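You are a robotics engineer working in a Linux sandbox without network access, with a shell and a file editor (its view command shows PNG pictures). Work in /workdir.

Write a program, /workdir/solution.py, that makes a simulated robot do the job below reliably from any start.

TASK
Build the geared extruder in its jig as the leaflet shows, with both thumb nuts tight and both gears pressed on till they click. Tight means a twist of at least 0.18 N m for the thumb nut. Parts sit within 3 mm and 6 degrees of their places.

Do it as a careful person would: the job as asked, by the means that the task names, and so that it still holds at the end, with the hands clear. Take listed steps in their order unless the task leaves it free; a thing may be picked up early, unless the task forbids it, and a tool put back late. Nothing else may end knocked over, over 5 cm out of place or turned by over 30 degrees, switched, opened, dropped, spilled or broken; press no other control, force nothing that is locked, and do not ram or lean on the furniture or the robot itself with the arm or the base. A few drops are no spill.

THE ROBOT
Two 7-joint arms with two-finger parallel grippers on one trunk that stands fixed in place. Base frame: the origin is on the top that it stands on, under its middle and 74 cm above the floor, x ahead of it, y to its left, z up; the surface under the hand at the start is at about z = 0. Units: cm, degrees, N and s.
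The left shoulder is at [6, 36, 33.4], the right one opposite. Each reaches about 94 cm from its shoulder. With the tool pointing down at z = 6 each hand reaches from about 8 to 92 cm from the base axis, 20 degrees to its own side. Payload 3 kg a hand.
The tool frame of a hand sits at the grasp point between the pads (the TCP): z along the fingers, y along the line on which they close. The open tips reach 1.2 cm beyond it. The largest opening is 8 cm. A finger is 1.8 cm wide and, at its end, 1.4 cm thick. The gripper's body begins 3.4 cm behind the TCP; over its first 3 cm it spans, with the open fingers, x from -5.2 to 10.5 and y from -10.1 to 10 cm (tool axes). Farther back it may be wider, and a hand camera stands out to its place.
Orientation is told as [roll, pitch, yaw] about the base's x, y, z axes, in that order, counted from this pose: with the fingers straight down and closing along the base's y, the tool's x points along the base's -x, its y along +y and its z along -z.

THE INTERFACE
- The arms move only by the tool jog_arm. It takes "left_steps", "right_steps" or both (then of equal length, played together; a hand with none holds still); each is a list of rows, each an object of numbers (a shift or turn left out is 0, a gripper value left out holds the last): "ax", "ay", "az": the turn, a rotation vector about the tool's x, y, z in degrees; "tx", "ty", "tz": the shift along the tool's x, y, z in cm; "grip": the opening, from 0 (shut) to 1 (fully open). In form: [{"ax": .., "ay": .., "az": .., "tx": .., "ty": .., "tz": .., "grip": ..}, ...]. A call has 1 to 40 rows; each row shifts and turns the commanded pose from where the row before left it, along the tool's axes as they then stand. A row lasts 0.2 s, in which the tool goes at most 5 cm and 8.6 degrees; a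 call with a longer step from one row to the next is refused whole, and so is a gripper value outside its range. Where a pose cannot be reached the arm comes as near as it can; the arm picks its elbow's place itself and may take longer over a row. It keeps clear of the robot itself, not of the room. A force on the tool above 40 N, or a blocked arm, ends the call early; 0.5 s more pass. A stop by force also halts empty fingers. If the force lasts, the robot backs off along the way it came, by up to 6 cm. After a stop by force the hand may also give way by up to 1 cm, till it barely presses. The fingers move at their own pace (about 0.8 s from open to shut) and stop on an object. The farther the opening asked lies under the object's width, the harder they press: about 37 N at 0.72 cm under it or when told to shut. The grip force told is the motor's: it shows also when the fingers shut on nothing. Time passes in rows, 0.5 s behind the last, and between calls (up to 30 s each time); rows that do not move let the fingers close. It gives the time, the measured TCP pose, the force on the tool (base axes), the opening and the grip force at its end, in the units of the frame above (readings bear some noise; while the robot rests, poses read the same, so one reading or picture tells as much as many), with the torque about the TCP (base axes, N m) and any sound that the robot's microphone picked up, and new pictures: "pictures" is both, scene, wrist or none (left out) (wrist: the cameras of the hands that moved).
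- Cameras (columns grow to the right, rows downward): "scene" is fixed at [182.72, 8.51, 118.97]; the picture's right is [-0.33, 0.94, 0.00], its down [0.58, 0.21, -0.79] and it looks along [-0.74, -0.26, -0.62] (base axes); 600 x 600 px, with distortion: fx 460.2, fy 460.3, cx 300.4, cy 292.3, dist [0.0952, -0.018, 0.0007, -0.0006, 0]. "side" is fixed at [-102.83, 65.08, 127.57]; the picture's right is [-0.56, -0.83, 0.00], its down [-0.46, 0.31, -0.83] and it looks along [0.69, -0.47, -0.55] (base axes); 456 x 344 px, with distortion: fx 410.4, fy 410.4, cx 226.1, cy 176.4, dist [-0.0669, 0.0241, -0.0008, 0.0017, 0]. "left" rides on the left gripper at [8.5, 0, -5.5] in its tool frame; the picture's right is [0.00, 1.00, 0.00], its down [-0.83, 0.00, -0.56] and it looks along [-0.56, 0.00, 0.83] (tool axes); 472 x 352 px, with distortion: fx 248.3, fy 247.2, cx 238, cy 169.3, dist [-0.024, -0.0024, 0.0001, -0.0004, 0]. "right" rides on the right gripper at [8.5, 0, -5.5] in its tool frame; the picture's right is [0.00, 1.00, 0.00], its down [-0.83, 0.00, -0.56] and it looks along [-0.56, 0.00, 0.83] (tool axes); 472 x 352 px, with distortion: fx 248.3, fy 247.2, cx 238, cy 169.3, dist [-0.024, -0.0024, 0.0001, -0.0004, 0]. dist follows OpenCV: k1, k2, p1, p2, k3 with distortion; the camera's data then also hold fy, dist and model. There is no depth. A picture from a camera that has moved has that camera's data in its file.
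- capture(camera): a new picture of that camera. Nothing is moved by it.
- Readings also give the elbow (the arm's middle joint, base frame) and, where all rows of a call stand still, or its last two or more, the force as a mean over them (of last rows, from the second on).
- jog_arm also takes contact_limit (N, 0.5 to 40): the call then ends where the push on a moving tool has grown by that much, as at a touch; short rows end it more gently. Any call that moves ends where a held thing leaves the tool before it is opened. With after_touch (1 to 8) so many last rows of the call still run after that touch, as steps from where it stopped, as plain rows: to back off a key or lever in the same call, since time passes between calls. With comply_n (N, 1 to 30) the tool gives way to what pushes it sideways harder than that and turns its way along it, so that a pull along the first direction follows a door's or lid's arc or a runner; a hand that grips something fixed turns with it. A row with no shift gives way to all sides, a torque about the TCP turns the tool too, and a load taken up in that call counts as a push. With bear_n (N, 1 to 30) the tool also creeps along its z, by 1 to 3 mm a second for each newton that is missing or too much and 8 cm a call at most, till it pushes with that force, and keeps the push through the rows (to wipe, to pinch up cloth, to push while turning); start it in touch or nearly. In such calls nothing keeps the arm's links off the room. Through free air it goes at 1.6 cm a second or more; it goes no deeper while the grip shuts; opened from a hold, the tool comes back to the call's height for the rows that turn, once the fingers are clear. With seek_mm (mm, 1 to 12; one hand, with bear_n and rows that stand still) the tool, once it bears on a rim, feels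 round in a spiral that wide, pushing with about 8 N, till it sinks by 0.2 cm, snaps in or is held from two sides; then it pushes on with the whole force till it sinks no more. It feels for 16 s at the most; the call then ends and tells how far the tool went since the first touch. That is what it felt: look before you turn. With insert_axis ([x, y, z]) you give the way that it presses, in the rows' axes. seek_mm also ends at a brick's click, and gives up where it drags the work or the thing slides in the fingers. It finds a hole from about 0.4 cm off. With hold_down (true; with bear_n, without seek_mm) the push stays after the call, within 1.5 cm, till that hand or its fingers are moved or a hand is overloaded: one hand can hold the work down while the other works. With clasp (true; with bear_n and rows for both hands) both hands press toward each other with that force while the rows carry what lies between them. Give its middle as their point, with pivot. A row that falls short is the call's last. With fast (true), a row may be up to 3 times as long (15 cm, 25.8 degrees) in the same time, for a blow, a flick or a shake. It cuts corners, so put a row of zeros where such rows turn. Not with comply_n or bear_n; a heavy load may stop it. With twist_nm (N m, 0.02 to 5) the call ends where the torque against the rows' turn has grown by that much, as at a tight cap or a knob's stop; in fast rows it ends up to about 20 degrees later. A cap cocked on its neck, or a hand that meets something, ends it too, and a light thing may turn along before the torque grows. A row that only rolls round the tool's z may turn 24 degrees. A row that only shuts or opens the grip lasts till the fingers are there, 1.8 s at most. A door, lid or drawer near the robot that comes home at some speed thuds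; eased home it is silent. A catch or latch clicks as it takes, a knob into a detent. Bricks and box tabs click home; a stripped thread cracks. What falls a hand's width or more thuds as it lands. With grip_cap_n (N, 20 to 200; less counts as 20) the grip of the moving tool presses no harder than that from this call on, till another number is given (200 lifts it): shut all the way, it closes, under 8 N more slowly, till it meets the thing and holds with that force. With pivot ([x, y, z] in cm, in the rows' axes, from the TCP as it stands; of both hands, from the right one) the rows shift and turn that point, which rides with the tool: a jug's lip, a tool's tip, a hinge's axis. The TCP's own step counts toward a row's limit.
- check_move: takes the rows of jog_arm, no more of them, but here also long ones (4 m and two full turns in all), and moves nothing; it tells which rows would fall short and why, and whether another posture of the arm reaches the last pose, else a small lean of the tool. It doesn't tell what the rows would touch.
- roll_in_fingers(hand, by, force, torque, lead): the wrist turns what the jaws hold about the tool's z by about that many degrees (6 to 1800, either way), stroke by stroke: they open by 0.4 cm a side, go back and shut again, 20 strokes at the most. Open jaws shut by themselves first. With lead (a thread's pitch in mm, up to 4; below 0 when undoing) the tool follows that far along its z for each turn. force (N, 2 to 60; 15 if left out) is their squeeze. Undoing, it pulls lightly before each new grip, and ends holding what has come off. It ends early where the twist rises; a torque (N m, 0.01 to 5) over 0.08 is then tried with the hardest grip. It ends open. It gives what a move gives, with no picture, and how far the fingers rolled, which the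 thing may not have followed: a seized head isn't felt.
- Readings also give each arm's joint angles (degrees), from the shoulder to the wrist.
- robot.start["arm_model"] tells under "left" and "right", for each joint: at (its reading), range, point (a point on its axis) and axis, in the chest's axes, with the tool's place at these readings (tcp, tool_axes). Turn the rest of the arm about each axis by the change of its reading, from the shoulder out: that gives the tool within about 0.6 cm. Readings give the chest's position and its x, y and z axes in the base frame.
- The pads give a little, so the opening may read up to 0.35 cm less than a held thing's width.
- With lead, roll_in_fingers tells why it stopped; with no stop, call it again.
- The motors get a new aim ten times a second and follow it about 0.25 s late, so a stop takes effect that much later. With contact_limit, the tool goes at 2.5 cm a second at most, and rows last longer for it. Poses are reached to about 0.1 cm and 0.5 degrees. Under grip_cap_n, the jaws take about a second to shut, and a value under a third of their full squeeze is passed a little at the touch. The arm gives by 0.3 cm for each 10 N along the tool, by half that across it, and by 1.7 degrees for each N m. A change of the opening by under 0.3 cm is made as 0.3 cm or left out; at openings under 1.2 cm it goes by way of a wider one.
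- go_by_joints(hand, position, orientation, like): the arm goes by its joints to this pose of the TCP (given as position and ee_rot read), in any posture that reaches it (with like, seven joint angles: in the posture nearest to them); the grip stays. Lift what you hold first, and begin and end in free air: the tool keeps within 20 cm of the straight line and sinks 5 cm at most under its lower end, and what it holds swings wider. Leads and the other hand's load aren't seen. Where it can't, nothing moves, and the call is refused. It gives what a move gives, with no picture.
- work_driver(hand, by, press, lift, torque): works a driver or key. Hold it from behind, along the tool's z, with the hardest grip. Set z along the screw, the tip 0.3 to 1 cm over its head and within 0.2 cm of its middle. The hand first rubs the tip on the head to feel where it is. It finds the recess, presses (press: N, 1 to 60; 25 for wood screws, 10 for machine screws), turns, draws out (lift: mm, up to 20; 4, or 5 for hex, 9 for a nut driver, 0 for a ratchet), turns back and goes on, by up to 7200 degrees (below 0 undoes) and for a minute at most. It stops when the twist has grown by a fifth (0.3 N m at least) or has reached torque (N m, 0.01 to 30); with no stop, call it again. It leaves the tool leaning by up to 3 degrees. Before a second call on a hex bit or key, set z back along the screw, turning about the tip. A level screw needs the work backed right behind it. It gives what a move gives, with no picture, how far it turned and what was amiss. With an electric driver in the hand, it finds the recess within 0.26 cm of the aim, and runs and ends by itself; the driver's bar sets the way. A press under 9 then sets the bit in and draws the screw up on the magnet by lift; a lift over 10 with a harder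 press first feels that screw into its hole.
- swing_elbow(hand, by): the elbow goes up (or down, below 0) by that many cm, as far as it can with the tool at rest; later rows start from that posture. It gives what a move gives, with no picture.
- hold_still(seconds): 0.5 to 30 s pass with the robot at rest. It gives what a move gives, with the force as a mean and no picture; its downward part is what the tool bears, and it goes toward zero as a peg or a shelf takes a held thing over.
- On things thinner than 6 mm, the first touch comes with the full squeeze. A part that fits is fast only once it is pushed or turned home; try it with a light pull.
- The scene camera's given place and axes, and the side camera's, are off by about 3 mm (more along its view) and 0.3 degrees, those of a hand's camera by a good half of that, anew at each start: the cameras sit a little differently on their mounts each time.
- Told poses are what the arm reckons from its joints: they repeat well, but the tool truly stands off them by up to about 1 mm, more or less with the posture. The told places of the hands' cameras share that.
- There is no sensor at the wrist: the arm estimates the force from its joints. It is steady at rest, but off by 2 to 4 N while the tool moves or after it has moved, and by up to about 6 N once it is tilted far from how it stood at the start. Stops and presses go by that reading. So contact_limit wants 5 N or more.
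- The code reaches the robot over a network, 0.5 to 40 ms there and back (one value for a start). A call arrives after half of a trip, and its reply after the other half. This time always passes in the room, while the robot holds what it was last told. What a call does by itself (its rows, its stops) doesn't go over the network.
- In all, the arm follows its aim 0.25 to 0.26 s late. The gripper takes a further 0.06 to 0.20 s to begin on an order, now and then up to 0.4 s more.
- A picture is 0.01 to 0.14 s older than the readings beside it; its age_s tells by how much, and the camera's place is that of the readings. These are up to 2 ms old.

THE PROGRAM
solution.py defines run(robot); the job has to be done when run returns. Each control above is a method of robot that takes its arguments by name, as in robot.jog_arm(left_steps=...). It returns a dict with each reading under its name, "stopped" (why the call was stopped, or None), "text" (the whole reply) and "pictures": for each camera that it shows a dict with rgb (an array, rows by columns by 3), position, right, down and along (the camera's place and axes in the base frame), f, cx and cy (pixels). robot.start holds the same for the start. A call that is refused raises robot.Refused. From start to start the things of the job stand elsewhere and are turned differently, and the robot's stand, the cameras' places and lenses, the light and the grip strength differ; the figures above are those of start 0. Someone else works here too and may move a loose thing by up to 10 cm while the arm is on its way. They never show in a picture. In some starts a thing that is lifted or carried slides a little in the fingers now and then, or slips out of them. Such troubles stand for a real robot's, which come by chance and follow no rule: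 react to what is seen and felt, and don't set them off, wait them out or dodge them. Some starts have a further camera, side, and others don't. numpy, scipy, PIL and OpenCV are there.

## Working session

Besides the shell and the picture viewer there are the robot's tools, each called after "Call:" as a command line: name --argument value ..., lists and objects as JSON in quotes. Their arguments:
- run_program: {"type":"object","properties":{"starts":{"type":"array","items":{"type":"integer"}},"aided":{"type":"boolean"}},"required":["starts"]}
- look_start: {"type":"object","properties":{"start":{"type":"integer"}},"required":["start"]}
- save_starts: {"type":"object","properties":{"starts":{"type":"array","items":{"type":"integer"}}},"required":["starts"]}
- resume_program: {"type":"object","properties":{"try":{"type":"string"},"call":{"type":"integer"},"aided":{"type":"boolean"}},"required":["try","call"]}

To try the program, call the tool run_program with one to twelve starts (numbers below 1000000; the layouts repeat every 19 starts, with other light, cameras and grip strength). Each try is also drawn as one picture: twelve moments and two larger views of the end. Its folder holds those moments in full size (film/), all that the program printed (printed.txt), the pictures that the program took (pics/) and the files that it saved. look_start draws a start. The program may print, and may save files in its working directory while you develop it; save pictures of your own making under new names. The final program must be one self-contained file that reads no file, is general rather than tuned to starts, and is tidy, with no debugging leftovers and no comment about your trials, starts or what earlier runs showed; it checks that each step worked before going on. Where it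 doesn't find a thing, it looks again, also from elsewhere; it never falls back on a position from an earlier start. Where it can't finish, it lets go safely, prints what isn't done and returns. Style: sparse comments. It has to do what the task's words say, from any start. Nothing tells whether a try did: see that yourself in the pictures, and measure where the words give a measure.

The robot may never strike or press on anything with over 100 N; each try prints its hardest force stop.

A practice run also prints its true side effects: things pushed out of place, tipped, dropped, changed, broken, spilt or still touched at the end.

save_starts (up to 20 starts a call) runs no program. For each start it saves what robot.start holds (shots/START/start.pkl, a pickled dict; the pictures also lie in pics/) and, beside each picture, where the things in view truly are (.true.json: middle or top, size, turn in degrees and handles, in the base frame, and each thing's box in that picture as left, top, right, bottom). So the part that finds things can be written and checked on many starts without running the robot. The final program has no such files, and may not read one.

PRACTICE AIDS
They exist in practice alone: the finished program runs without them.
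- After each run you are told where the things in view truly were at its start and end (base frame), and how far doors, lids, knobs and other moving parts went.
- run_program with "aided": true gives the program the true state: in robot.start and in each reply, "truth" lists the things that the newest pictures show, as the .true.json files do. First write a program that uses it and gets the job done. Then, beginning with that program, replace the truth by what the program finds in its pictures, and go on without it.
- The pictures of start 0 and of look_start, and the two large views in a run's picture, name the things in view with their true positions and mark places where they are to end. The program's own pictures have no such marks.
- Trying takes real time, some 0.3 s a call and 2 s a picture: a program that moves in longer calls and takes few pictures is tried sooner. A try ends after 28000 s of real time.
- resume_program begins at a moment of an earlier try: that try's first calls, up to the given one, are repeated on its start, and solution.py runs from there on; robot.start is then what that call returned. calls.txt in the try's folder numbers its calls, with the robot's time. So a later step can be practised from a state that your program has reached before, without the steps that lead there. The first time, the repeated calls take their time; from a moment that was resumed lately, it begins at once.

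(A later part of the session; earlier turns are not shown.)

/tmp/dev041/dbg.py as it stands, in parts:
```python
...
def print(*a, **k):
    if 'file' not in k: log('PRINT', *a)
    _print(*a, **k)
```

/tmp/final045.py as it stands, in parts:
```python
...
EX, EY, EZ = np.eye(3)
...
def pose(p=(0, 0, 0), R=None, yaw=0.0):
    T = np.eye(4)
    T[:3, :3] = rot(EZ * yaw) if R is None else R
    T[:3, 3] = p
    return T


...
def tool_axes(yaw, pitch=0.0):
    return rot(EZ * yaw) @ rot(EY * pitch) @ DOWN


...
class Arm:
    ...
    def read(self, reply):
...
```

```bash
cd /workdir && python3 dev/mk.py final && diff dev/final049.py.txt solution.py | grep '^>' | cut -c3-; awk 'length>124' solution.py | wc -l; grep -n "open(\|pickle\|truth\|pushes" solution.py; cp solution.py dev/final053.py.txt; md5sum solution.py
```

```text
1896 lines
loads; undefined: set()
def fit_mount(views, T, mount):
    """Fits the camera's place on the hand together with the frame's pose; gives the score and both."""
    for view in views:
        view.T = view.tool @ mount
    return np.mean([match([sight], T, lattice((0.1, 0.1, 0), 0.05))[0] for sight in sights]), T, mount


def calibrate(views, T, mount):
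    """The frame's pose and the camera's place, from views all round it; the camera may sit well off along its view."""
    fits = [fit_mount(views, T, mount @ pose(EZ * depth)) for depth in (0, -0.35, 0.35, -0.7, 0.7, -1.05, 1.05)]
    _, T, mount = best_of((score - 0.002 * i, *fit) for i, (score, *fit) in enumerate(fits))
    for view in views:
        view.T = view.tool @ mount
def slide_starts(part, axes):
    """Where the shut fingers can begin to slide the part along the first axis, behind it or on its top, with the costs."""
    wire, fingers, starts = (apply(part.T, part.shape.wire) - part.middle()) @ axes, finger_points(0, 0), []
    along, across, up = wire.T
    for turn, pitch, aside in product(range(0, 360, 90), (0, -25, 20), (0, -0.9, 0.9)):
        points = fingers @ tool_axes(turn, pitch).T
        low = points[:, 2].min()
        nose = points[points[:, 2] < low + np.ptp(up), 0].max()
        place = along[np.abs(across - aside) < 1.7].min(initial=0) - nose - 0.4, aside, up.min() + 0.2 - low
        starts.append((abs(aside) + abs(pitch) / 50, pose(place, tool_axes(turn, pitch)), False))
    crest = wire[up > up.max() - 0.05].mean(0)
    for turn, offset in product(range(0, 360, 90), lattice((0.55, 0.55, 0), 0.55)):
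        starts.append((2 + 2 * np.ptp(up) + offset[0] + abs(offset[1]), pose(crest + offset + EZ * 1.2, tool_axes(turn)), True))
    return [(cost, pose(part.middle(), axes) @ T, on_top) for cost, T, on_top in starts]


def slides(part, arm, relief):
    """Ways to slide the part: the cost of then taking it, the tool's first pose, its shift, and whether it bears on top."""
    wire = apply(part.T, part.shape.wire)
        axes = rot(EZ * bearing)
        extras, starts, on_top = zip(*slide_starts(part, axes))
        for far in (1.5, 2.5, 5, 8, 11):
            ways = np.array([[shifted(T, s) for s in shifts] for T in starts])
            costs = np.add(extras, [np.max(arm.strain(way) + crowding(arm.lifts(relief, way, 0, 0))) for way in ways])
            costs += np.where(on_top, 0.6 * far, 6 * (far < 2))
            best = costs.argmin()
            if np.isfinite(costs[best]):
                yield min(then.cost, 30) + 0.5 * costs[best] + 0.05 * far, starts[best], shifts[-1], on_top[best]
        self.built, self.shunned, self.dragged = {}, [], []
        relief, options = self.world.relief(part), []
        for arm in self.arms:
            for cost, start, way, on_top in slides(part, arm, relief):
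                again = on_top * sum(angle_between(way, other) < 15 for other in self.dragged)
                options.append((-cost - again - 3 * self.bother(arm), arm, start, way, on_top))
        _, arm, start, way, on_top = best_of(options)
        self.reach_down(shifted(start, EZ * 0.6 * on_top), 0, 2)
        if on_top:
            self.dragged.append(way)
            arm.feel(shifted(start, -EZ * 0.4), 0.08)
            arm.move(shifted(arm.T, -EZ * 0.2), 0.08)
            arm.move(shifted(arm.T, way), 0.2, contact_limit=2.5 * TOUCH)
            part.T = shifted(part.T, (arm.T - start)[:3, 3] * (0.6, 0.6, 0))
        else:
            arm.feel(shifted(start, way), 0.3)
            part.T = shifted(part.T, (arm.T - start)[:3, 3] * 0.9)
            arm.feel(shifted(arm.T, -unit(way) * 0.5))
        part, mishaps = self.built.pop(step.name, None), 0
        self.shunned, self.dragged = [], []
1
46dfbd1a0e9ea8429af4f7bc92fc5882  solution.py
```

```bash
cd /workdir; md5sum solution.py; wc -l solution.py; awk 'length>120 {print FILENAME": "FNR": "length}' solution.py | head -20; grep -n "np.ptp(up)" dev/p6_plan.py; ls
```

```text
46dfbd1a0e9ea8429af4f7bc92fc5882  solution.py
1896 solution.py
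solution.py: 489: 123
solution.py: 1100: 122
solution.py: 1110: 121
solution.py: 1251: 123
solution.py: 1262: 128
solution.py: 1267: 124
solution.py: 1745: 123
solution.py: 1786: 124
solution.py: 1895: 122
84:        nose = points[points[:, 2] < low + np.ptp(up), 0].max()
89:        starts.append((2 + 2 * np.ptp(up) + offset[0] + abs(offset[1]), pose(crest + offset + EZ * 1.2, tool_axes(turn)), True))
__pycache__
dev
pics
runs
shots
solution.py
start0
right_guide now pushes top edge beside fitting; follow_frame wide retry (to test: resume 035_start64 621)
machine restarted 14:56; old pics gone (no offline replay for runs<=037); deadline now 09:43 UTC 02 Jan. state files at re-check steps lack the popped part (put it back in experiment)
added: hob grip, second look at seat, green seeds. 038 = aided stress3 (tips guide before step 11 and 12) starts 72-80,85,87,88
```

```bash
cd /workdir; python3 - <<'E'
import re
p='dev/p6_plan.py'
s=open(p).read()
old="        starts.append((2 + 2 * np.ptp(up) + offset[0] + abs(offset[1]), pose(crest + offset + EZ * 1.2, tool_axes(turn)), True))\n"
new="        cost = 2 + 2 * np.ptp(up) + offset[0] + abs(offset[1])\n        starts.append((cost, pose(crest + offset + EZ * 1.2, tool_axes(turn)), True))\n"
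assert s.count(old)==1
i=s.index("def slide_starts"); j=s.index("\ndef ",i+5)
print(s[i:j])
print('cost' in s[i:j])
E
```

```text
def slide_starts(part, axes):
    """Where the shut fingers can begin to slide the part along the first axis, behind it or on its top, with the costs."""
    wire, fingers, starts = (apply(part.T, part.shape.wire) - part.middle()) @ axes, finger_points(0, 0), []
    along, across, up = wire.T
    for turn, pitch, aside in product(range(0, 360, 90), (0, -25, 20), (0, -0.9, 0.9)):
        points = fingers @ tool_axes(turn, pitch).T
        low = points[:, 2].min()
        nose = points[points[:, 2] < low + np.ptp(up), 0].max()
        place = along[np.abs(across - aside) < 1.7].min(initial=0) - nose - 0.4, aside, up.min() + 0.2 - low
        starts.append((abs(aside) + abs(pitch) / 50, pose(place, tool_axes(turn, pitch)), False))
    crest = wire[up > up.max() - 0.05].mean(0)
    for turn, offset in product(range(0, 360, 90), lattice((0.55, 0.55, 0), 0.55)):
        starts.append((2 + 2 * np.ptp(up) + offset[0] + abs(offset[1]), pose(crest + offset + EZ * 1.2, tool_axes(turn)), True))
    return [(cost, pose(part.middle(), axes) @ T, on_top) for cost, T, on_top in starts]


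True
```

```bash
cd /workdir; python3 - <<'E'
p='dev/p6_plan.py'
s=open(p).read()
old="        starts.append((2 + 2 * np.ptp(up) + offset[0] + abs(offset[1]), pose(crest + offset + EZ * 1.2, tool_axes(turn)), True))\n"
new="        cost = 2 + 2 * np.ptp(up) + offset[0] + abs(offset[1])\n        starts.append((cost, pose(crest + offset + EZ * 1.2, tool_axes(turn)), True))\n"
open(p,'w').write(s.replace(old,new))
E
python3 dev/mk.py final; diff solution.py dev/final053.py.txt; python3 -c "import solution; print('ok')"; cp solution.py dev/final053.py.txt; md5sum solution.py
```

```text
1897 lines
loads; undefined: set()
1262,1263c1262
<         cost = 2 + 2 * np.ptp(up) + offset[0] + abs(offset[1])
<         starts.append((cost, pose(crest + offset + EZ * 1.2, tool_axes(turn)), True))
---
>         starts.append((2 + 2 * np.ptp(up) + offset[0] + abs(offset[1]), pose(crest + offset + EZ * 1.2, tool_axes(turn)), True))
ok
f96c5ce824c0681285c8e1424c29a70b  solution.py
```

Call:
run_program --starts '[216,221,222,223,224,225,226,227,228,229,235,236]'

```text
start 216: the program ran to its end; ended at 1693 s after 645 calls; force stops 0; side effects: none; picture: runs/053_start216/film.png
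truly, at the start (base frame, cm): extruder motor middle [84.6, -7.0, 3.6], turned 152.0 degrees; sealed bearing middle [75.7, -3.0, 2.0], turned -180.0 degrees; drive shaft middle [64.2, -3.0, 3.4], turned -180.0 degrees; idler arm middle [63.2, -9.7, 1.8], turned -167.0 degrees; sealed bearing middle [70.2, -3.0, 2.0], turned -180.0 degrees; idler spring middle [43.6, 0.1, 1.4], turned -131.0 degrees; filament guide middle [55.4, 13.6, 1.8], turned 105.0 degrees; cover plate middle [47.7, -9.0, 2.1], turned -180.0 degrees; thumb nut middle [58.3, -6.4, 1.6], turned 103.0 degrees; thumb nut middle [35.8, 1.2, 1.6], turned -91.0 degrees; large gear middle [17.8, 12.5, 1.9], turned 15.0 degrees; extruder leaflet middle [45.7, -31.0, 13.3], turned -180.0 degrees; extruder kit board middle [47.7, -1.5, 1.0], turned -180.0 degrees; extruder frame middle [47.7, 6.0, 3.6], turned -180.0 degrees
truly, at the end (base frame, cm): extruder motor middle [51.0, 5.9, 4.5], turned 0.0 degrees; sealed bearing middle [44.4, 5.9, 4.2], turned 107.0 degrees; drive shaft middle [46.5, 6.0, 5.5], turned 107.0 degrees; idler arm middle [44.0, 6.7, 4.0], turned -179.0 degrees; idler spring middle [42.1, 7.9, 3.6], turned 180.0 degrees; filament guide middle [45.9, 8.7, 4.0], turned 180.0 degrees; cover plate middle [47.8, 5.9, 5.5], turned 180.0 degrees; thumb nut middle [54.4, 5.9, 6.6], turned 158.0 degrees; thumb nut middle [41.3, 6.0, 6.6], turned -25.0 degrees; small gear middle [51.0, 5.9, 7.0], turned -66.0 degrees; large gear middle [46.5, 6.0, 7.0], turned 91.0 degrees; extruder leaflet middle [45.7, -31.0, 13.3], turned -180.0 degrees
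motor: it slipped out of the fingers
idler arm: it slipped out of the fingers
cover plate: it slipped out of the fingers
The extruder is built.

start 221: the program ran to its end; ended at 1488 s after 561 calls; force stops 0; side effects: none; picture: runs/053_start221/film.png
truly, at the start (base frame, cm): extruder motor middle [75.5, -10.2, 4.0], turned -19.0 degrees; sealed bearing middle [75.7, -3.0, 2.0], turned -180.0 degrees; drive shaft middle [64.2, -3.0, 3.4], turned -180.0 degrees; idler arm middle [65.2, 9.5, 2.2], turned 29.0 degrees; sealed bearing middle [70.2, -3.0, 2.0], turned -180.0 degrees; idler spring middle [84.2, -3.1, 0.6], turned 21.0 degrees; filament guide middle [76.3, 1.0, 1.8], turned -174.0 degrees; cover plate middle [47.7, -9.0, 2.1], turned -180.0 degrees; thumb nut middle [47.8, -15.4, 1.6], turned -9.0 degrees; thumb nut middle [35.0, 7.7, 1.6], turned -118.0 degrees; small gear middle [27.9, -11.3, 1.9], turned -50.0 degrees; large gear middle [17.0, -6.9, 1.9], turned -78.0 degrees; extruder leaflet middle [49.3, -30.8, 13.3], turned -179.0 degrees; extruder kit board middle [47.7, -1.5, 1.0], turned -180.0 degrees; extruder frame middle [47.7, 6.0, 3.6], turned -180.0 degrees
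truly, at the end (base frame, cm): extruder motor middle [51.0, 6.0, 4.5], turned -91.0 degrees; sealed bearing middle [44.4, 6.1, 4.2], turned 100.0 degrees; drive shaft middle [46.5, 6.1, 5.5], turned 105.0 degrees; idler arm middle [44.1, 6.9, 4.0], turned 178.0 degrees; sealed bearing middle [46.4, 6.1, 3.4], turned 110.0 degrees; idler spring middle [42.3, 8.2, 3.6], turned 180.0 degrees; filament guide middle [46.0, 8.8, 4.0], turned 180.0 degrees; cover plate middle [47.8, 6.0, 5.5], turned 180.0 degrees; thumb nut middle [54.3, 6.0, 6.6], turned -138.0 degrees; thumb nut middle [41.2, 6.1, 6.6], turned -118.0 degrees; small gear middle [51.0, 6.1, 7.0], turned 65.0 degrees; large gear middle [46.5, 6.1, 7.0], turned 163.0 degrees; extruder leaflet middle [49.3, -30.8, 13.3], turned -179.0 degrees
spring: it does not go in
The extruder is built.

start 222: the program ran to its end; ended at 1487 s after 565 calls; force stops 1, the hardest at 40 N; side effects: none; picture: runs/053_start222/film.png
truly, at the start (base frame, cm): extruder motor middle [55.3, 13.9, 4.0], turned 0.0 degrees; sealed bearing middle [70.7, -3.0, 2.0], turned 180.0 degrees; drive shaft middle [59.2, -3.0, 3.4], turned 180.0 degrees; idler arm middle [76.1, 13.4, 1.8], turned -131.0 degrees; sealed bearing middle [65.2, -3.0, 2.0], turned 180.0 degrees; idler spring middle [79.8, 5.3, 0.9], turned -177.0 degrees; filament guide middle [66.1, -7.0, 1.8], turned 10.0 degrees; cover plate middle [42.7, -9.0, 2.1], turned -180.0 degrees; thumb nut middle [47.8, -3.0, 1.6], turned 166.0 degrees; thumb nut middle [27.3, 14.8, 1.6], turned 162.0 degrees; small gear middle [18.7, -15.8, 1.9], turned -104.0 degrees; large gear middle [10.0, 7.5, 1.9], turned -107.0 degrees; extruder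 kit board middle [42.7, -1.5, 1.0], turned -180.0 degrees; extruder leaflet middle [42.1, -31.1, 13.3], turned -178.0 degrees; extruder frame middle [42.7, 6.0, 3.6], turned -180.0 degrees
truly, at the end (base frame, cm): extruder motor middle [46.0, 5.9, 4.5], turned 90.0 degrees; sealed bearing middle [39.5, 5.9, 4.2], turned -100.0 degrees; drive shaft middle [41.5, 5.9, 5.5], turned -95.0 degrees; idler arm middle [39.1, 6.7, 4.0], turned 179.0 degrees; sealed bearing middle [41.5, 5.9, 3.4], turned -101.0 degrees; idler spring middle [37.1, 7.8, 3.6], turned 0.0 degrees; filament guide middle [41.0, 8.7, 4.0], turned 180.0 degrees; cover plate middle [42.8, 5.9, 5.5], turned -180.0 degrees; thumb nut middle [49.4, 5.9, 6.6], turned -154.0 degrees; thumb nut middle [36.3, 5.9, 6.6], turned -171.0 degrees; small gear middle [46.0, 5.9, 7.0], turned -1.0 degrees; large gear middle [41.5, 5.9, 7.0], turned 90.0 degrees; extruder leaflet middle [42.1, -31.1, 13.3], turned -178.0 degrees
cover plate: it slipped out of the fingers
large gear: the fingers met something beside it
The extruder is built.

start 223: the program ran to its end; ended at 1763 s after 611 calls; force stops 0; side effects: none; picture: runs/053_start223/film.png
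truly, at the start (base frame, cm): extruder motor middle [67.9, -15.3, 4.0], turned -88.0 degrees; sealed bearing middle [75.7, -3.0, 2.0], turned 180.0 degrees; drive shaft middle [64.2, -3.0, 3.4], turned 180.0 degrees; idler arm middle [62.2, -10.7, 1.8], turned 90.0 degrees; sealed bearing middle [70.2, -3.0, 2.0], turned 180.0 degrees; idler spring middle [78.9, 2.7, 1.4], turned -83.0 degrees; filament guide middle [55.2, -14.9, 1.8], turned -91.0 degrees; cover plate middle [47.7, -9.0, 2.1], turned -180.0 degrees; thumb nut middle [44.4, -15.4, 1.6], turned 123.0 degrees; thumb nut middle [43.0, 12.9, 1.6], turned -27.0 degrees; small gear middle [26.8, 7.8, 1.9], turned 158.0 degrees; large gear middle [17.4, 13.6, 1.9], turned -151.0 degrees; extruder leaflet middle [45.0, -30.9, 13.3], turned 180.0 degrees; extruder frame middle [47.7, 6.0, 3.6], turned -180.0 degrees; extruder kit board middle [47.7, -1.5, 1.0], turned -180.0 degrees; blue network lead middle [93.0, 12.8, 0.3]
truly, at the end (base frame, cm): extruder motor middle [51.1, 5.9, 4.5], turned -1.0 degrees; sealed bearing middle [44.5, 6.0, 4.2], turned 103.0 degrees; drive shaft middle [46.6, 5.9, 5.5], turned -104.0 degrees; idler arm middle [44.1, 6.7, 4.0], turned 179.0 degrees; sealed bearing middle [46.5, 5.9, 3.4], turned -109.0 degrees; idler spring middle [42.3, 7.9, 3.6], turned 0.0 degrees; filament guide middle [46.1, 8.7, 4.0], turned 180.0 degrees; cover plate middle [47.9, 5.9, 5.5], turned 180.0 degrees; thumb nut middle [54.4, 5.9, 6.6], turned 13.0 degrees; thumb nut middle [41.3, 6.0, 6.6], turned 32.0 degrees; small gear middle [51.1, 5.9, 7.0], turned -99.0 degrees; large gear middle [46.6, 5.9, 7.0], turned 90.0 degrees; extruder leaflet middle [45.0, -30.9, 13.3], turned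 180.0 degrees
filament guide: it slipped out of the fingers
The extruder is built.

start 224: the program ran to its end; ended at 1532 s after 585 calls; force stops 1, the hardest at 82 N; side effects: none; picture: runs/053_start224/film.png
truly, at the start (base frame, cm): extruder motor middle [40.7, -1.3, 4.0], turned -176.0 degrees; sealed bearing middle [75.7, -3.0, 2.0], turned 180.0 degrees; drive shaft middle [64.2, -3.0, 3.4], turned 180.0 degrees; idler arm middle [73.1, 10.1, 2.0], turned -32.0 degrees; sealed bearing middle [70.2, -3.0, 2.0], turned 180.0 degrees; idler spring middle [65.5, 7.0, 1.4], turned -72.0 degrees; filament guide middle [66.0, -7.8, 1.8], turned 56.0 degrees; cover plate middle [47.7, -9.0, 2.1], turned -180.0 degrees; thumb nut middle [20.4, -15.3, 1.6], turned -149.0 degrees; thumb nut middle [56.6, 12.9, 1.6], turned -156.0 degrees; small gear middle [49.0, -15.0, 1.9], turned 93.0 degrees; large gear middle [20.3, -6.1, 1.9], turned 170.0 degrees; extruder leaflet middle [45.2, -31.1, 13.3], turned 178.0 degrees; extruder frame middle [47.7, 6.0, 3.6], turned -180.0 degrees; extruder kit board middle [47.7, -1.5, 1.0], turned -180.0 degrees
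truly, at the end (base frame, cm): extruder motor middle [50.9, 5.9, 4.5], turned -90.0 degrees; sealed bearing middle [44.4, 5.9, 4.2], turned 117.0 degrees; drive shaft middle [46.5, 5.9, 5.5], turned 165.0 degrees; idler arm middle [44.1, 6.6, 4.0], turned 178.0 degrees; sealed bearing middle [46.4, 5.9, 3.4], turned 151.0 degrees; idler spring middle [42.3, 7.8, 3.6], turned -180.0 degrees; filament guide middle [45.9, 8.7, 4.0], turned -180.0 degrees; cover plate middle [47.7, 5.9, 5.5], turned -180.0 degrees; thumb nut middle [54.3, 6.0, 6.6], turned -67.0 degrees; thumb nut middle [41.2, 5.9, 6.6], turned -103.0 degrees; small gear middle [50.9, 5.9, 7.0], turned -160.0 degrees; large gear middle [46.5, 5.9, 7.0], turned -70.0 degrees; extruder leaflet middle [45.2, -31.1, 13.3], turned 178.0 degrees
The extruder is built.

start 225: the program ran to its end; ended at 1418 s after 520 calls; force stops 0; side effects: none; picture: runs/053_start225/film.png
truly, at the start (base frame, cm): extruder motor middle [41.6, 14.9, 4.0], turned -174.0 degrees; sealed bearing middle [75.7, -3.0, 2.0], turned -180.0 degrees; drive shaft middle [64.2, -3.0, 3.4], turned 180.0 degrees; idler arm middle [75.0, -19.5, 1.6], turned -60.0 degrees; sealed bearing middle [70.2, -3.0, 2.0], turned -180.0 degrees; idler spring middle [63.3, 1.6, 1.4], turned 30.0 degrees; filament guide middle [71.3, 11.0, 1.8], turned 128.0 degrees; cover plate middle [47.7, -9.0, 2.1], turned -180.0 degrees; thumb nut middle [34.1, 12.6, 1.6], turned 84.0 degrees; thumb nut middle [15.9, 1.1, 1.6], turned 122.0 degrees; small gear middle [27.9, 2.0, 1.9], turned 13.0 degrees; large gear middle [26.8, -13.2, 1.9], turned 176.0 degrees; extruder leaflet middle [49.1, -31.5, 13.3], turned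 -179.0 degrees; extruder frame middle [47.7, 6.0, 3.6], turned -180.0 degrees; extruder kit board middle [47.7, -1.5, 1.0], turned -180.0 degrees
truly, at the end (base frame, cm): extruder motor middle [51.0, 5.9, 4.5], turned -90.0 degrees; sealed bearing middle [44.5, 6.0, 4.2], turned 108.0 degrees; drive shaft middle [46.5, 5.9, 5.5], turned -105.0 degrees; idler arm middle [44.2, 6.7, 4.0], turned 178.0 degrees; idler spring middle [42.1, 8.0, 3.6], turned 0.0 degrees; filament guide middle [46.0, 8.7, 4.0], turned 180.0 degrees; cover plate middle [47.8, 5.9, 5.5], turned 180.0 degrees; thumb nut middle [41.2, 6.0, 6.6], turned 124.0 degrees; thumb nut middle [54.3, 5.9, 6.6], turned 145.0 degrees; small gear middle [51.0, 5.9, 7.0], turned -99.0 degrees; large gear middle [46.5, 5.9, 7.0], turned -69.0 degrees; extruder leaflet middle [49.1, -31.5, 13.3], turned -179.0 degrees
idler arm: the fingers met something beside it
The extruder is built.

start 226: the program ran to its end; ended at 1534 s after 573 calls; force stops 0; side effects: none; picture: runs/053_start226/film.png
truly, at the start (base frame, cm): extruder motor middle [54.0, 14.6, 4.0], turned -95.0 degrees; sealed bearing middle [75.7, -3.0, 2.0], turned -180.0 degrees; drive shaft middle [64.2, -3.0, 3.4], turned -180.0 degrees; idler arm middle [58.7, -12.2, 1.8], turned -10.0 degrees; sealed bearing middle [70.2, -3.0, 2.0], turned -180.0 degrees; idler spring middle [79.1, -9.3, 1.4], turned 96.0 degrees; filament guide middle [68.6, 11.6, 1.8], turned -37.0 degrees; cover plate middle [47.7, -9.0, 2.1], turned -180.0 degrees; thumb nut middle [35.5, -11.4, 1.6], turned -99.0 degrees; thumb nut middle [15.9, -13.8, 1.6], turned 84.0 degrees; small gear middle [37.6, -0.3, 1.9],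 turned -109.0 degrees; large gear middle [17.0, 6.9, 1.9], turned -86.0 degrees; extruder leaflet middle [49.8, -30.7, 13.3], turned 179.0 degrees; extruder frame middle [47.7, 6.0, 3.6], turned -180.0 degrees; extruder kit board middle [47.7, -1.5, 1.0], turned -180.0 degrees
truly, at the end (base frame, cm): extruder motor middle [51.0, 6.1, 4.5], turned 0.0 degrees; idler arm middle [44.1, 6.8, 4.0], turned 178.0 degrees; cover plate middle [47.8, 6.1, 5.5], turned -180.0 degrees; thumb nut middle [41.2, 6.1, 6.6], turned -64.0 degrees; thumb nut middle [54.3, 6.1, 6.6], turned 121.0 degrees; small gear middle [50.9, 6.1, 7.0], turned 158.0 degrees; large gear middle [46.4, 6.0, 7.0], turned 158.0 degrees; extruder leaflet middle [49.8, -30.7, 13.3], turned 179.0 degrees
The extruder is built.

start 227: the program ran to its end; ended at 1473 s after 540 calls; force stops 0; side effects: none; picture: runs/053_start227/film.png
truly, at the start (base frame, cm): extruder motor middle [53.0, 14.3, 4.0], turned -41.0 degrees; sealed bearing middle [75.7, -3.0, 2.0], turned -180.0 degrees; drive shaft middle [64.2, -3.0, 3.4], turned -180.0 degrees; idler arm middle [76.4, 8.6, 2.6], turned -146.0 degrees; sealed bearing middle [70.2, -3.0, 2.0], turned -180.0 degrees; idler spring middle [76.8, -9.6, 1.4], turned -6.0 degrees; filament guide middle [59.8, 0.9, 1.8], turned -128.0 degrees; cover plate middle [47.7, -9.0, 2.1], turned -180.0 degrees; thumb nut middle [59.9, 6.7, 1.6], turned -89.0 degrees; thumb nut middle [38.3, -14.2, 1.6], turned 170.0 degrees; small gear middle [32.3, -6.4, 1.9], turned 93.0 degrees; large gear middle [19.9, -7.0, 1.9], turned 162.0 degrees; extruder leaflet middle [45.6, -31.3, 13.3], turned 180.0 degrees; extruder kit board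 middle [47.7, -1.5, 1.0], turned -180.0 degrees; extruder frame middle [47.7, 6.0, 3.6], turned -180.0 degrees
truly, at the end (base frame, cm): extruder motor middle [51.0, 5.9, 4.5], turned 0.0 degrees; sealed bearing middle [44.4, 5.9, 4.2], turned -154.0 degrees; drive shaft middle [46.4, 5.9, 5.5], turned -105.0 degrees; idler arm middle [44.1, 6.7, 4.0], turned 179.0 degrees; sealed bearing middle [46.4, 6.0, 3.4], turned -126.0 degrees; idler spring middle [42.1, 8.0, 3.6], turned 0.0 degrees; filament guide middle [46.0, 8.7, 4.0], turned 180.0 degrees; cover plate middle [47.8, 5.9, 5.5], turned 180.0 degrees; thumb nut middle [41.3, 6.0, 6.6], turned -139.0 degrees; thumb nut middle [54.4, 5.9, 6.6], turned 45.0 degrees; small gear middle [51.0, 5.9, 7.0], turned -163.0 degrees; large gear middle [46.4, 5.9, 7.0], turned -80.0 degrees; extruder leaflet middle [45.6, -31.3, 13.3], turned 180.0 degrees
idler bearing: it slipped out of the fingers
The extruder is built.

start 228: the program ran to its end; ended at 1466 s after 550 calls; force stops 0; side effects: none; picture: runs/053_start228/film.png
truly, at the start (base frame, cm): extruder motor middle [72.5, 13.0, 4.0], turned -129.0 degrees; sealed bearing middle [75.7, -3.0, 2.0], turned 180.0 degrees; drive shaft middle [64.2, -3.0, 3.4], turned 180.0 degrees; idler arm middle [73.0, -14.5, 1.8], turned 103.0 degrees; sealed bearing middle [70.2, -3.0, 2.0], turned 180.0 degrees; idler spring middle [77.8, 6.7, 1.4], turned -98.0 degrees; filament guide middle [38.6, -1.7, 1.8], turned -112.0 degrees; cover plate middle [47.7, -9.0, 2.1], turned -180.0 degrees; thumb nut middle [14.9, 1.4, 1.6], turned 125.0 degrees; thumb nut middle [22.8, -0.8, 1.6], turned 141.0 degrees; small gear middle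 [15.5, -12.4, 1.9], turned 83.0 degrees; large gear middle [29.5, -10.7, 1.9], turned -111.0 degrees; extruder leaflet middle [47.5, -30.2, 13.3], turned 180.0 degrees; extruder frame middle [47.7, 6.0, 3.6], turned -180.0 degrees; extruder kit board middle [47.7, -1.5, 1.0], turned -180.0 degrees
truly, at the end (base frame, cm): extruder motor middle [51.0, 6.1, 4.5], turned -90.0 degrees; sealed bearing middle [44.5, 6.0, 4.2], turned 106.0 degrees; drive shaft middle [46.5, 6.0, 5.5], turned -98.0 degrees; idler arm middle [44.1, 6.7, 4.0], turned 178.0 degrees; sealed bearing middle [46.4, 6.0, 3.4], turned -106.0 degrees; idler spring middle [42.1, 7.9, 3.6], turned 0.0 degrees; filament guide middle [45.9, 8.7, 4.0], turned 180.0 degrees; cover plate middle [47.7, 6.0, 5.5], turned 180.0 degrees; thumb nut middle [54.4, 6.0, 6.6], turned 138.0 degrees; thumb nut middle [41.3, 6.0, 6.6], turned 165.0 degrees; small gear middle [51.0, 6.1, 7.0], turned 27.0 degrees; large gear middle [46.5, 6.0, 7.0], turned 158.0 degrees; extruder leaflet middle [47.5, -30.2, 13.3], turned 180.0 degrees
The extruder is built.

start 229: the program ran to its end; ended at 1404 s after 555 calls; force stops 2, the hardest at 40 N; side effects: none; picture: runs/053_start229/film.png
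truly, at the start (base frame, cm): extruder motor middle [40.8, -2.3, 4.0], turned -130.0 degrees; sealed bearing middle [75.7, -3.0, 2.0], turned 180.0 degrees; drive shaft middle [64.2, -3.0, 3.4], turned 180.0 degrees; idler arm middle [64.6, -10.2, 1.8], turned 173.0 degrees; sealed bearing middle [70.2, -3.0, 2.0], turned 180.0 degrees; idler spring middle [80.3, -12.2, 1.4], turned -8.0 degrees; filament guide middle [67.5, 14.6, 1.8], turned 55.0 degrees; cover plate middle [47.7, -9.0, 2.1], turned -180.0 degrees; thumb nut middle [25.7, 11.4, 1.6], turned 50.0 degrees; thumb nut middle [55.2, 13.9, 1.6], turned 146.0 degrees; small gear middle [46.3, -16.8, 1.9], turned 135.0 degrees; large gear middle [33.9, 12.0, 1.9], turned -109.0 degrees; extruder leaflet middle [50.7, -30.4, 13.3], turned -178.0 degrees; extruder frame middle [47.7, 6.0, 3.6], turned -180.0 degrees; extruder kit board middle [47.7, -1.5, 1.0], turned -180.0 degrees
truly, at the end (base frame, cm): extruder motor middle [51.0, 6.0, 4.5], turned 0.0 degrees; sealed bearing middle [44.5, 5.9, 4.2], turned 105.0 degrees; drive shaft middle [46.5, 5.9, 5.5], turned -101.0 degrees; idler arm middle [44.2, 6.7, 4.0], turned 177.0 degrees; idler spring middle [42.3, 8.0, 3.6], turned 0.0 degrees; filament guide middle [46.0, 8.7, 4.0], turned 180.0 degrees; cover plate middle [47.8, 5.9, 5.5], turned 180.0 degrees; thumb nut middle [54.3, 5.9, 6.6], turned 118.0 degrees; thumb nut middle [41.2, 6.0, 6.6], turned -102.0 degrees; small gear middle [51.0, 6.0, 7.0], turned -162.0 degrees; large gear middle [46.5, 5.9, 7.0], turned -24.0 degrees; extruder leaflet middle [50.7, -30.4, 13.3], turned -178.0 degrees
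The extruder is built.

start 235: the program ran to its end; ended at 1424 s after 555 calls; force stops 0; side effects: none; picture: runs/053_start235/film.png
truly, at the start (base frame, cm): extruder motor middle [84.6, -7.0, 3.6], turned 152.0 degrees; sealed bearing middle [75.7, -3.0, 2.0], turned -180.0 degrees; drive shaft middle [64.2, -3.0, 3.4], turned -180.0 degrees; idler arm middle [63.2, -9.7, 1.8], turned -167.0 degrees; sealed bearing middle [70.2, -3.0, 2.0], turned -180.0 degrees; idler spring middle [43.6, 0.1, 1.4], turned -131.0 degrees; filament guide middle [55.4, 13.6, 1.8], turned 105.0 degrees; cover plate middle [47.7, -9.0, 2.1], turned -180.0 degrees; thumb nut middle [58.3, -6.4, 1.6], turned 103.0 degrees; thumb nut middle [35.8, 1.2, 1.6], turned -91.0 degrees; small gear middle [35.8, -17.0, 1.9], turned -175.0 degrees; large gear middle [17.8, 12.5, 1.9], turned 15.0 degrees; extruder leaflet middle [45.7, -31.0, 13.3], turned -180.0 degrees; extruder frame middle [47.7, 6.0, 3.6], turned -180.0 degrees; extruder kit board middle [47.7, -1.5, 1.0], turned -180.0 degrees
truly, at the end (base frame, cm): extruder motor middle [51.0, 5.9, 4.5], turned 0.0 degrees; sealed bearing middle [44.5, 5.9, 4.2], turned 107.0 degrees; drive shaft middle [46.6, 5.9, 5.5], turned 105.0 degrees; idler arm middle [44.2, 6.7, 4.0], turned 177.0 degrees; sealed bearing middle [46.6, 6.0, 3.4], turned 116.0 degrees; idler spring middle [42.2, 7.9, 3.6], turned 0.0 degrees; filament guide middle [46.0, 8.7, 4.0], turned 180.0 degrees; cover plate middle [47.8, 5.9, 5.5], turned 180.0 degrees; thumb nut middle [54.4, 5.9, 6.6], turned 160.0 degrees; thumb nut middle [41.3, 6.0, 6.6], turned -23.0 degrees; small gear middle [51.0, 5.8, 7.0], turned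 -66.0 degrees; large gear middle [46.6, 5.9, 7.0], turned 101.0 degrees; extruder leaflet middle [45.7, -31.0, 13.3], turned -180.0 degrees
The extruder is built.

start 236: the program ran to its end; ended at 1474 s after 542 calls; force stops 0; side effects: none; picture: runs/053_start236/film.png
truly, at the start (base frame, cm): extruder motor middle [78.6, 11.4, 4.0], turned 132.0 degrees; sealed bearing middle [75.7, -3.0, 2.0], turned 180.0 degrees; drive shaft middle [64.2, -3.0, 3.4], turned 180.0 degrees; idler arm middle [85.2, -4.9, 1.0], turned 3.0 degrees; sealed bearing middle [70.2, -3.0, 2.0], turned 180.0 degrees; idler spring middle [45.8, 11.0, 1.4], turned 175.0 degrees; filament guide middle [54.7, -3.8, 1.8], turned -39.0 degrees; cover plate middle [47.7, -9.0, 2.1], turned -180.0 degrees; thumb nut middle [37.2, -13.2, 1.6], turned 0.0 degrees; thumb nut middle [38.4, -2.1, 1.6], turned -145.0 degrees; small gear middle [39.1, 13.8, 1.9], turned 11.0 degrees; large gear middle [17.1, 2.8, 1.9], turned 166.0 degrees; extruder leaflet middle [46.3, -31.0, 13.3], turned 179.0 degrees; extruder frame middle [47.7, 6.0, 3.6], turned -180.0 degrees; extruder kit board middle [47.7, -1.5, 1.0], turned -180.0 degrees
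truly, at the end (base frame, cm): extruder motor middle [51.0, 6.0, 4.5], turned 180.0 degrees; sealed bearing middle [44.3, 6.0, 4.2], turned 101.0 degrees; drive shaft middle [46.5, 6.0, 5.5], turned -103.0 degrees; idler arm middle [44.0, 6.8, 4.0], turned -178.0 degrees; sealed bearing middle [46.5, 6.0, 3.4], turned -120.0 degrees; idler spring middle [42.1, 8.1, 3.6], turned 180.0 degrees; filament guide middle [46.0, 8.7, 4.0], turned 180.0 degrees; cover plate middle [47.8, 5.9, 5.5], turned -180.0 degrees; thumb nut middle [54.4, 6.0, 6.6], turned -111.0 degrees; thumb nut middle [41.3, 6.0, 6.6], turned -93.0 degrees; small gear middle [51.0, 6.0, 7.0], turned -99.0 degrees; large gear middle [46.5, 6.0, 7.0], turned 49.0 degrees; extruder leaflet middle [46.3, -31.0, 13.3], turned 179.0 degrees
The extruder is built.
```

```bash
cd /workdir; md5sum solution.py; ls runs/053_start224 | head; cat runs/053_start224/printed.txt; grep -n -i "force\|stop" runs/053_start224/calls.txt | head -60; wc -l runs/053_start224/calls.txt
```

```text
f96c5ce824c0681285c8e1424c29a70b  solution.py
calls.txt
film
film.png
pics
printed.txt
solution.py
The extruder is built.
585 runs/053_start224/calls.txt
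```

```bash
cd /workdir; cat dev/kitviews.py; cat dev/raw.py; python3 dev/kitviews.py 053_start226 053_start216 053_start225 053_start229
```

```text
"""kitviews.py run_start... : last views of the kit (two before the gears go on, two at the end) -> /tmp/a.jpg"""
import sys,glob,json,numpy as np,cv2
from PIL import Image
rows=[]
for r in sys.argv[1:]:
    fs=sorted([f for f in glob.glob(f'/workdir/runs/{r}/pics/*.png') if '/000_' not in f],key=lambda f:int(f.split('/')[-1].split('_')[0]))
    out=[]
    for f in fs:
        j=json.load(open(f[:-3]+'json'));d=np.array([46.5,6,4.5])-j['position'];z=d@j['along']
        if not 8<z<22: continue
        u,v=238+248*(d@j['right'])/z,169+248*(d@j['down'])/z
        if abs(u-238)<60 and abs(v-169)<60: out.append((f,u,v,z))
    row=[]
    for f,u,v,z in [out[i] for i in (-10,-9,-2,-1)]:
        k=z/14*2.0;M=np.array([[k,0,160-k*u],[0,k,160-k*v]])
        im=cv2.warpAffine(np.array(Image.open(f).convert('RGB')),M,(320,320),flags=cv2.INTER_CUBIC)
        cv2.putText(im,r[9:]+' '+f.split('/')[-1][:-4],(3,14),0,.5,(255,255,255),1);row.append(im)
    rows.append(np.hstack(row))
Image.fromarray(np.vstack(rows)).save('/tmp/a.jpg',quality=88)
"""offline views for final-build runs: r=Raw('042_start163'); r.view(319); r.world(upto)"""
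exec(open('/workdir/dev/off.py').read())
import json
class Raw:
    def __init__(s,run):
        s.d='/workdir/runs/%s/pics/'%run
        s.fs={int(f.split('/')[-1].split('_')[0]):f for f in glob.glob(s.d+'*.png') if '/000_' not in f};s.ns=sorted(s.fs)
        R=np.c_[[0,1,0],[-.83,0,-.56],[-.56,0,.83]];u,_,vt=np.linalg.svd(R);s.m0=pose(CAMERA,u@vt);s.mount={'left':s.m0,'right':s.m0};s.wood={}
        for side in s.mount:
            w=[wood_colour(load(f)['rgb']) for f in list(f for f in s.fs.values() if side in f)[:25]];w=[x for x in w if x is not None];s.wood[side]=np.median(w,0) if w else WOOD
        vs=[s.view(n) for n in s.ns[:5]];T=find_frame(vs[0])[1];s.T,s.mount['left']=calibrate(vs,T,s.m0)
        rs=[n for n in s.ns if 'right' in s.fs[n]][:4]
        if len(rs)==4: s.Tr,s.mount['right']=calibrate([s.view(n) for n in rs],s.T,s.m0)
    def view(s,n,gap=8):
        p=load(s.fs[n]);side='left' if 'left' in s.fs[n] else 'right'
        return View(p,camera_of(p)@inv(s.m0),gap,s.mount[side],s.wood[side])
    def aim(s,n,z=5):
        j=json.load(open(s.fs[n][:-3]+'json'));p=np.array(j['position']);a=np.array(j['along']);return p+a*(z-p[2])/a[2],(p[2]-z)/-a[2]
    def world(s,upto):
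        w=World(s.T)
        for n,st in STEPS.items():
            b=Body(st.kind,s.T@pose(st.seat));w.parts.append(b)
            if n==upto: return w,b
            b.seat=pose(st.seat)
```

View /tmp/a.jpg

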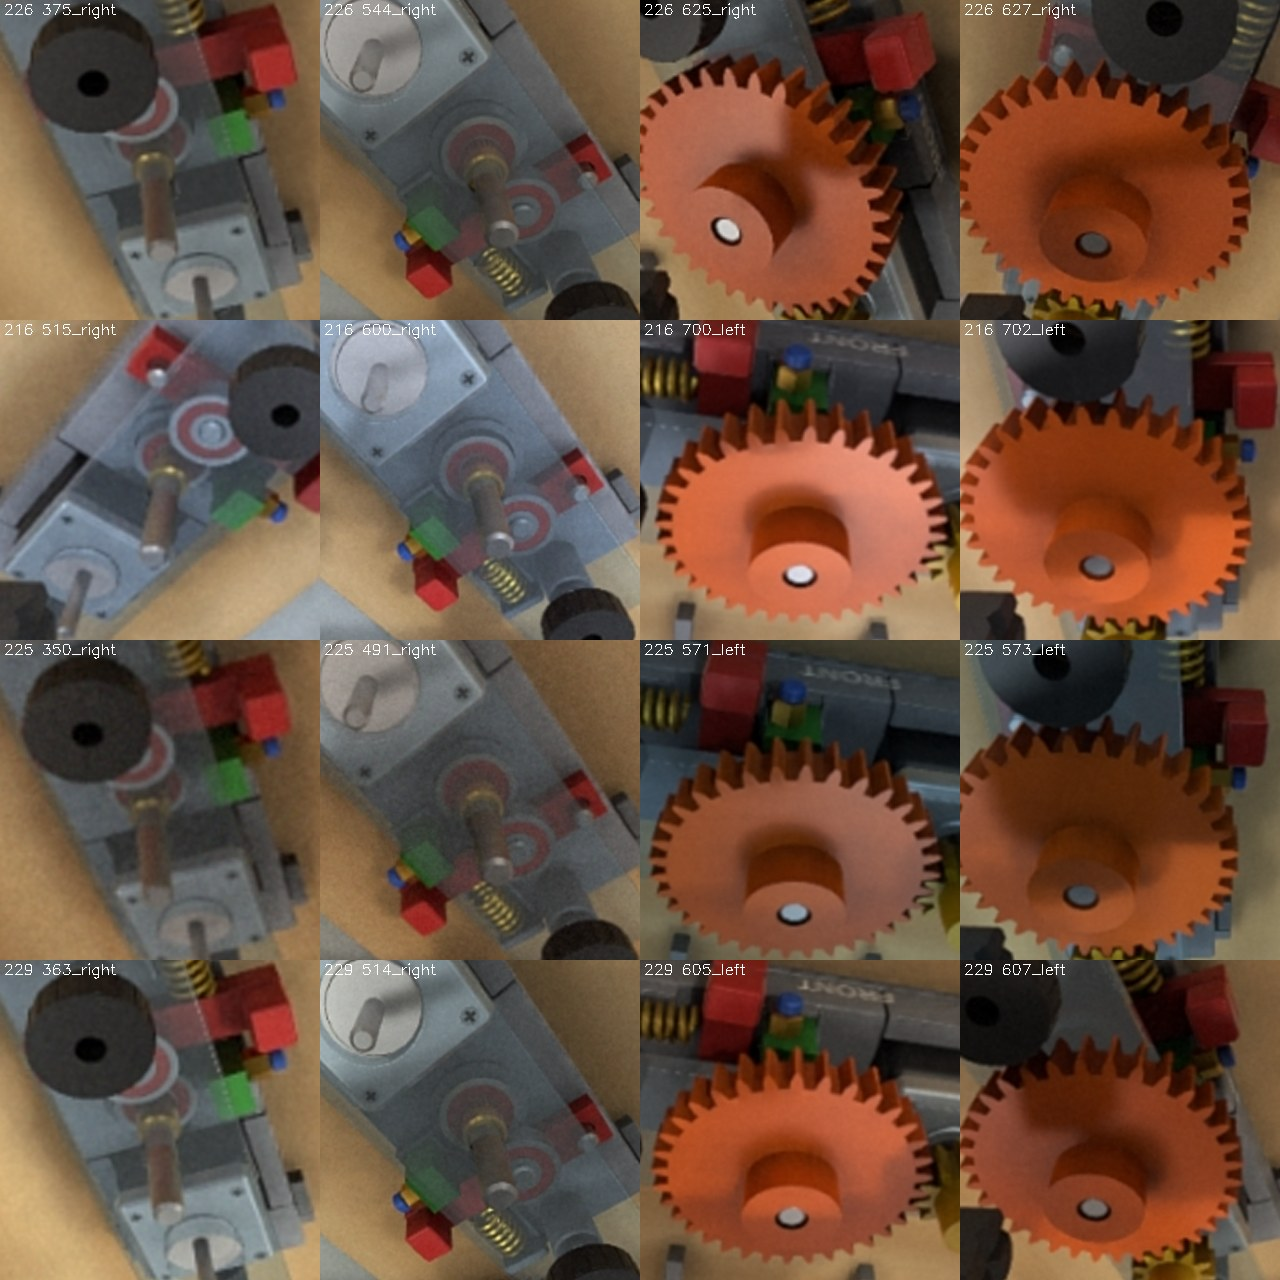

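```bash
cd /workdir; head -c 1500 runs/053_start224/calls.txt; echo ...; awk '{ $1=""; $2=""; print}' runs/053_start224/calls.txt | cut -c1-60 | sed 's/[0-9.]\+/N/g' | sort | uniq -c | sort -rn | head -20
```

```text
1 1.6 s jog_arm
2 3.1 s jog_arm
3 6.2 s jog_arm
4 8.8 s jog_arm
5 9.6 s jog_arm
6 12.8 s jog_arm
7 13.6 s jog_arm
8 15.6 s jog_arm
9 16.4 s jog_arm
10 20.0 s jog_arm
11 20.8 s jog_arm
12 24.2 s jog_arm
13 25.0 s jog_arm
14 32.9 s jog_arm
15 33.6 s jog_arm
16 35.9 s jog_arm
17 36.6 s jog_arm
18 38.9 s jog_arm
19 39.6 s jog_arm
20 41.6 s jog_arm
21 42.4 s swing_elbow
22 43.2 s jog_arm
23 70.5 s jog_arm
24 71.2 s jog_arm
25 74.7 s jog_arm
26 75.4 s jog_arm
27 82.6 s jog_arm
28 83.3 s jog_arm
29 84.8 s jog_arm
30 86.8 s jog_arm
31 90.3 s jog_arm
32 91.9 s jog_arm
33 94.3 s jog_arm
34 95.0 s jog_arm
35 100.2 s jog_arm
36 101.0 s jog_arm
37 105.6 s jog_arm
38 107.8 s jog_arm
39 126.5 s jog_arm
40 128.1 s jog_arm
41 129.2 s jog_arm
42 131.6 s jog_arm
43 132.9 s jog_arm
44 136.3 s jog_arm
45 137.1 s jog_arm
46 142.0 s jog_arm
47 143.5 s swing_elbow
48 144.3 s jog_arm
49 151.7 s jog_arm
50 152.4 s jog_arm
51 155.7 s jog_arm
52 156.4 s jog_arm
53 160.2 s jog_arm
54 161.0 s jog_arm
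55 162.6 s jog_arm
56 164.5 s jog_arm
57 166.0 s jog_arm
58 167.4 s jog_arm
59 169.5 s jog_arm
60 170.2 s jog_arm
61 175.9 s jog_arm
62 176.7 s jog_arm
63 180.0 s jog_arm
64 182.3 s jog_arm
65 183.8 s jog_arm
66 186.1 s jog_arm
67 187.6 s jog_arm
68 188.9 s jog_arm
69 189.6 s jog_arm
70 193.1 s jog_arm
71 193.8 s jog_arm
72 200.3 s jog_arm
73 201.9 s jog_arm
74 203.8 s jog_arm
75 206.1 s jog_arm
76 208.5 s jog_arm
77 210.8 s jog_arm
78 213.2 s jog_arm
79 215.3 s jog_arm
80 216.8 s jog_arm
81 218.2 s jog_arm
8...
    581   s jog_arm
      4   s swing_elbow
```

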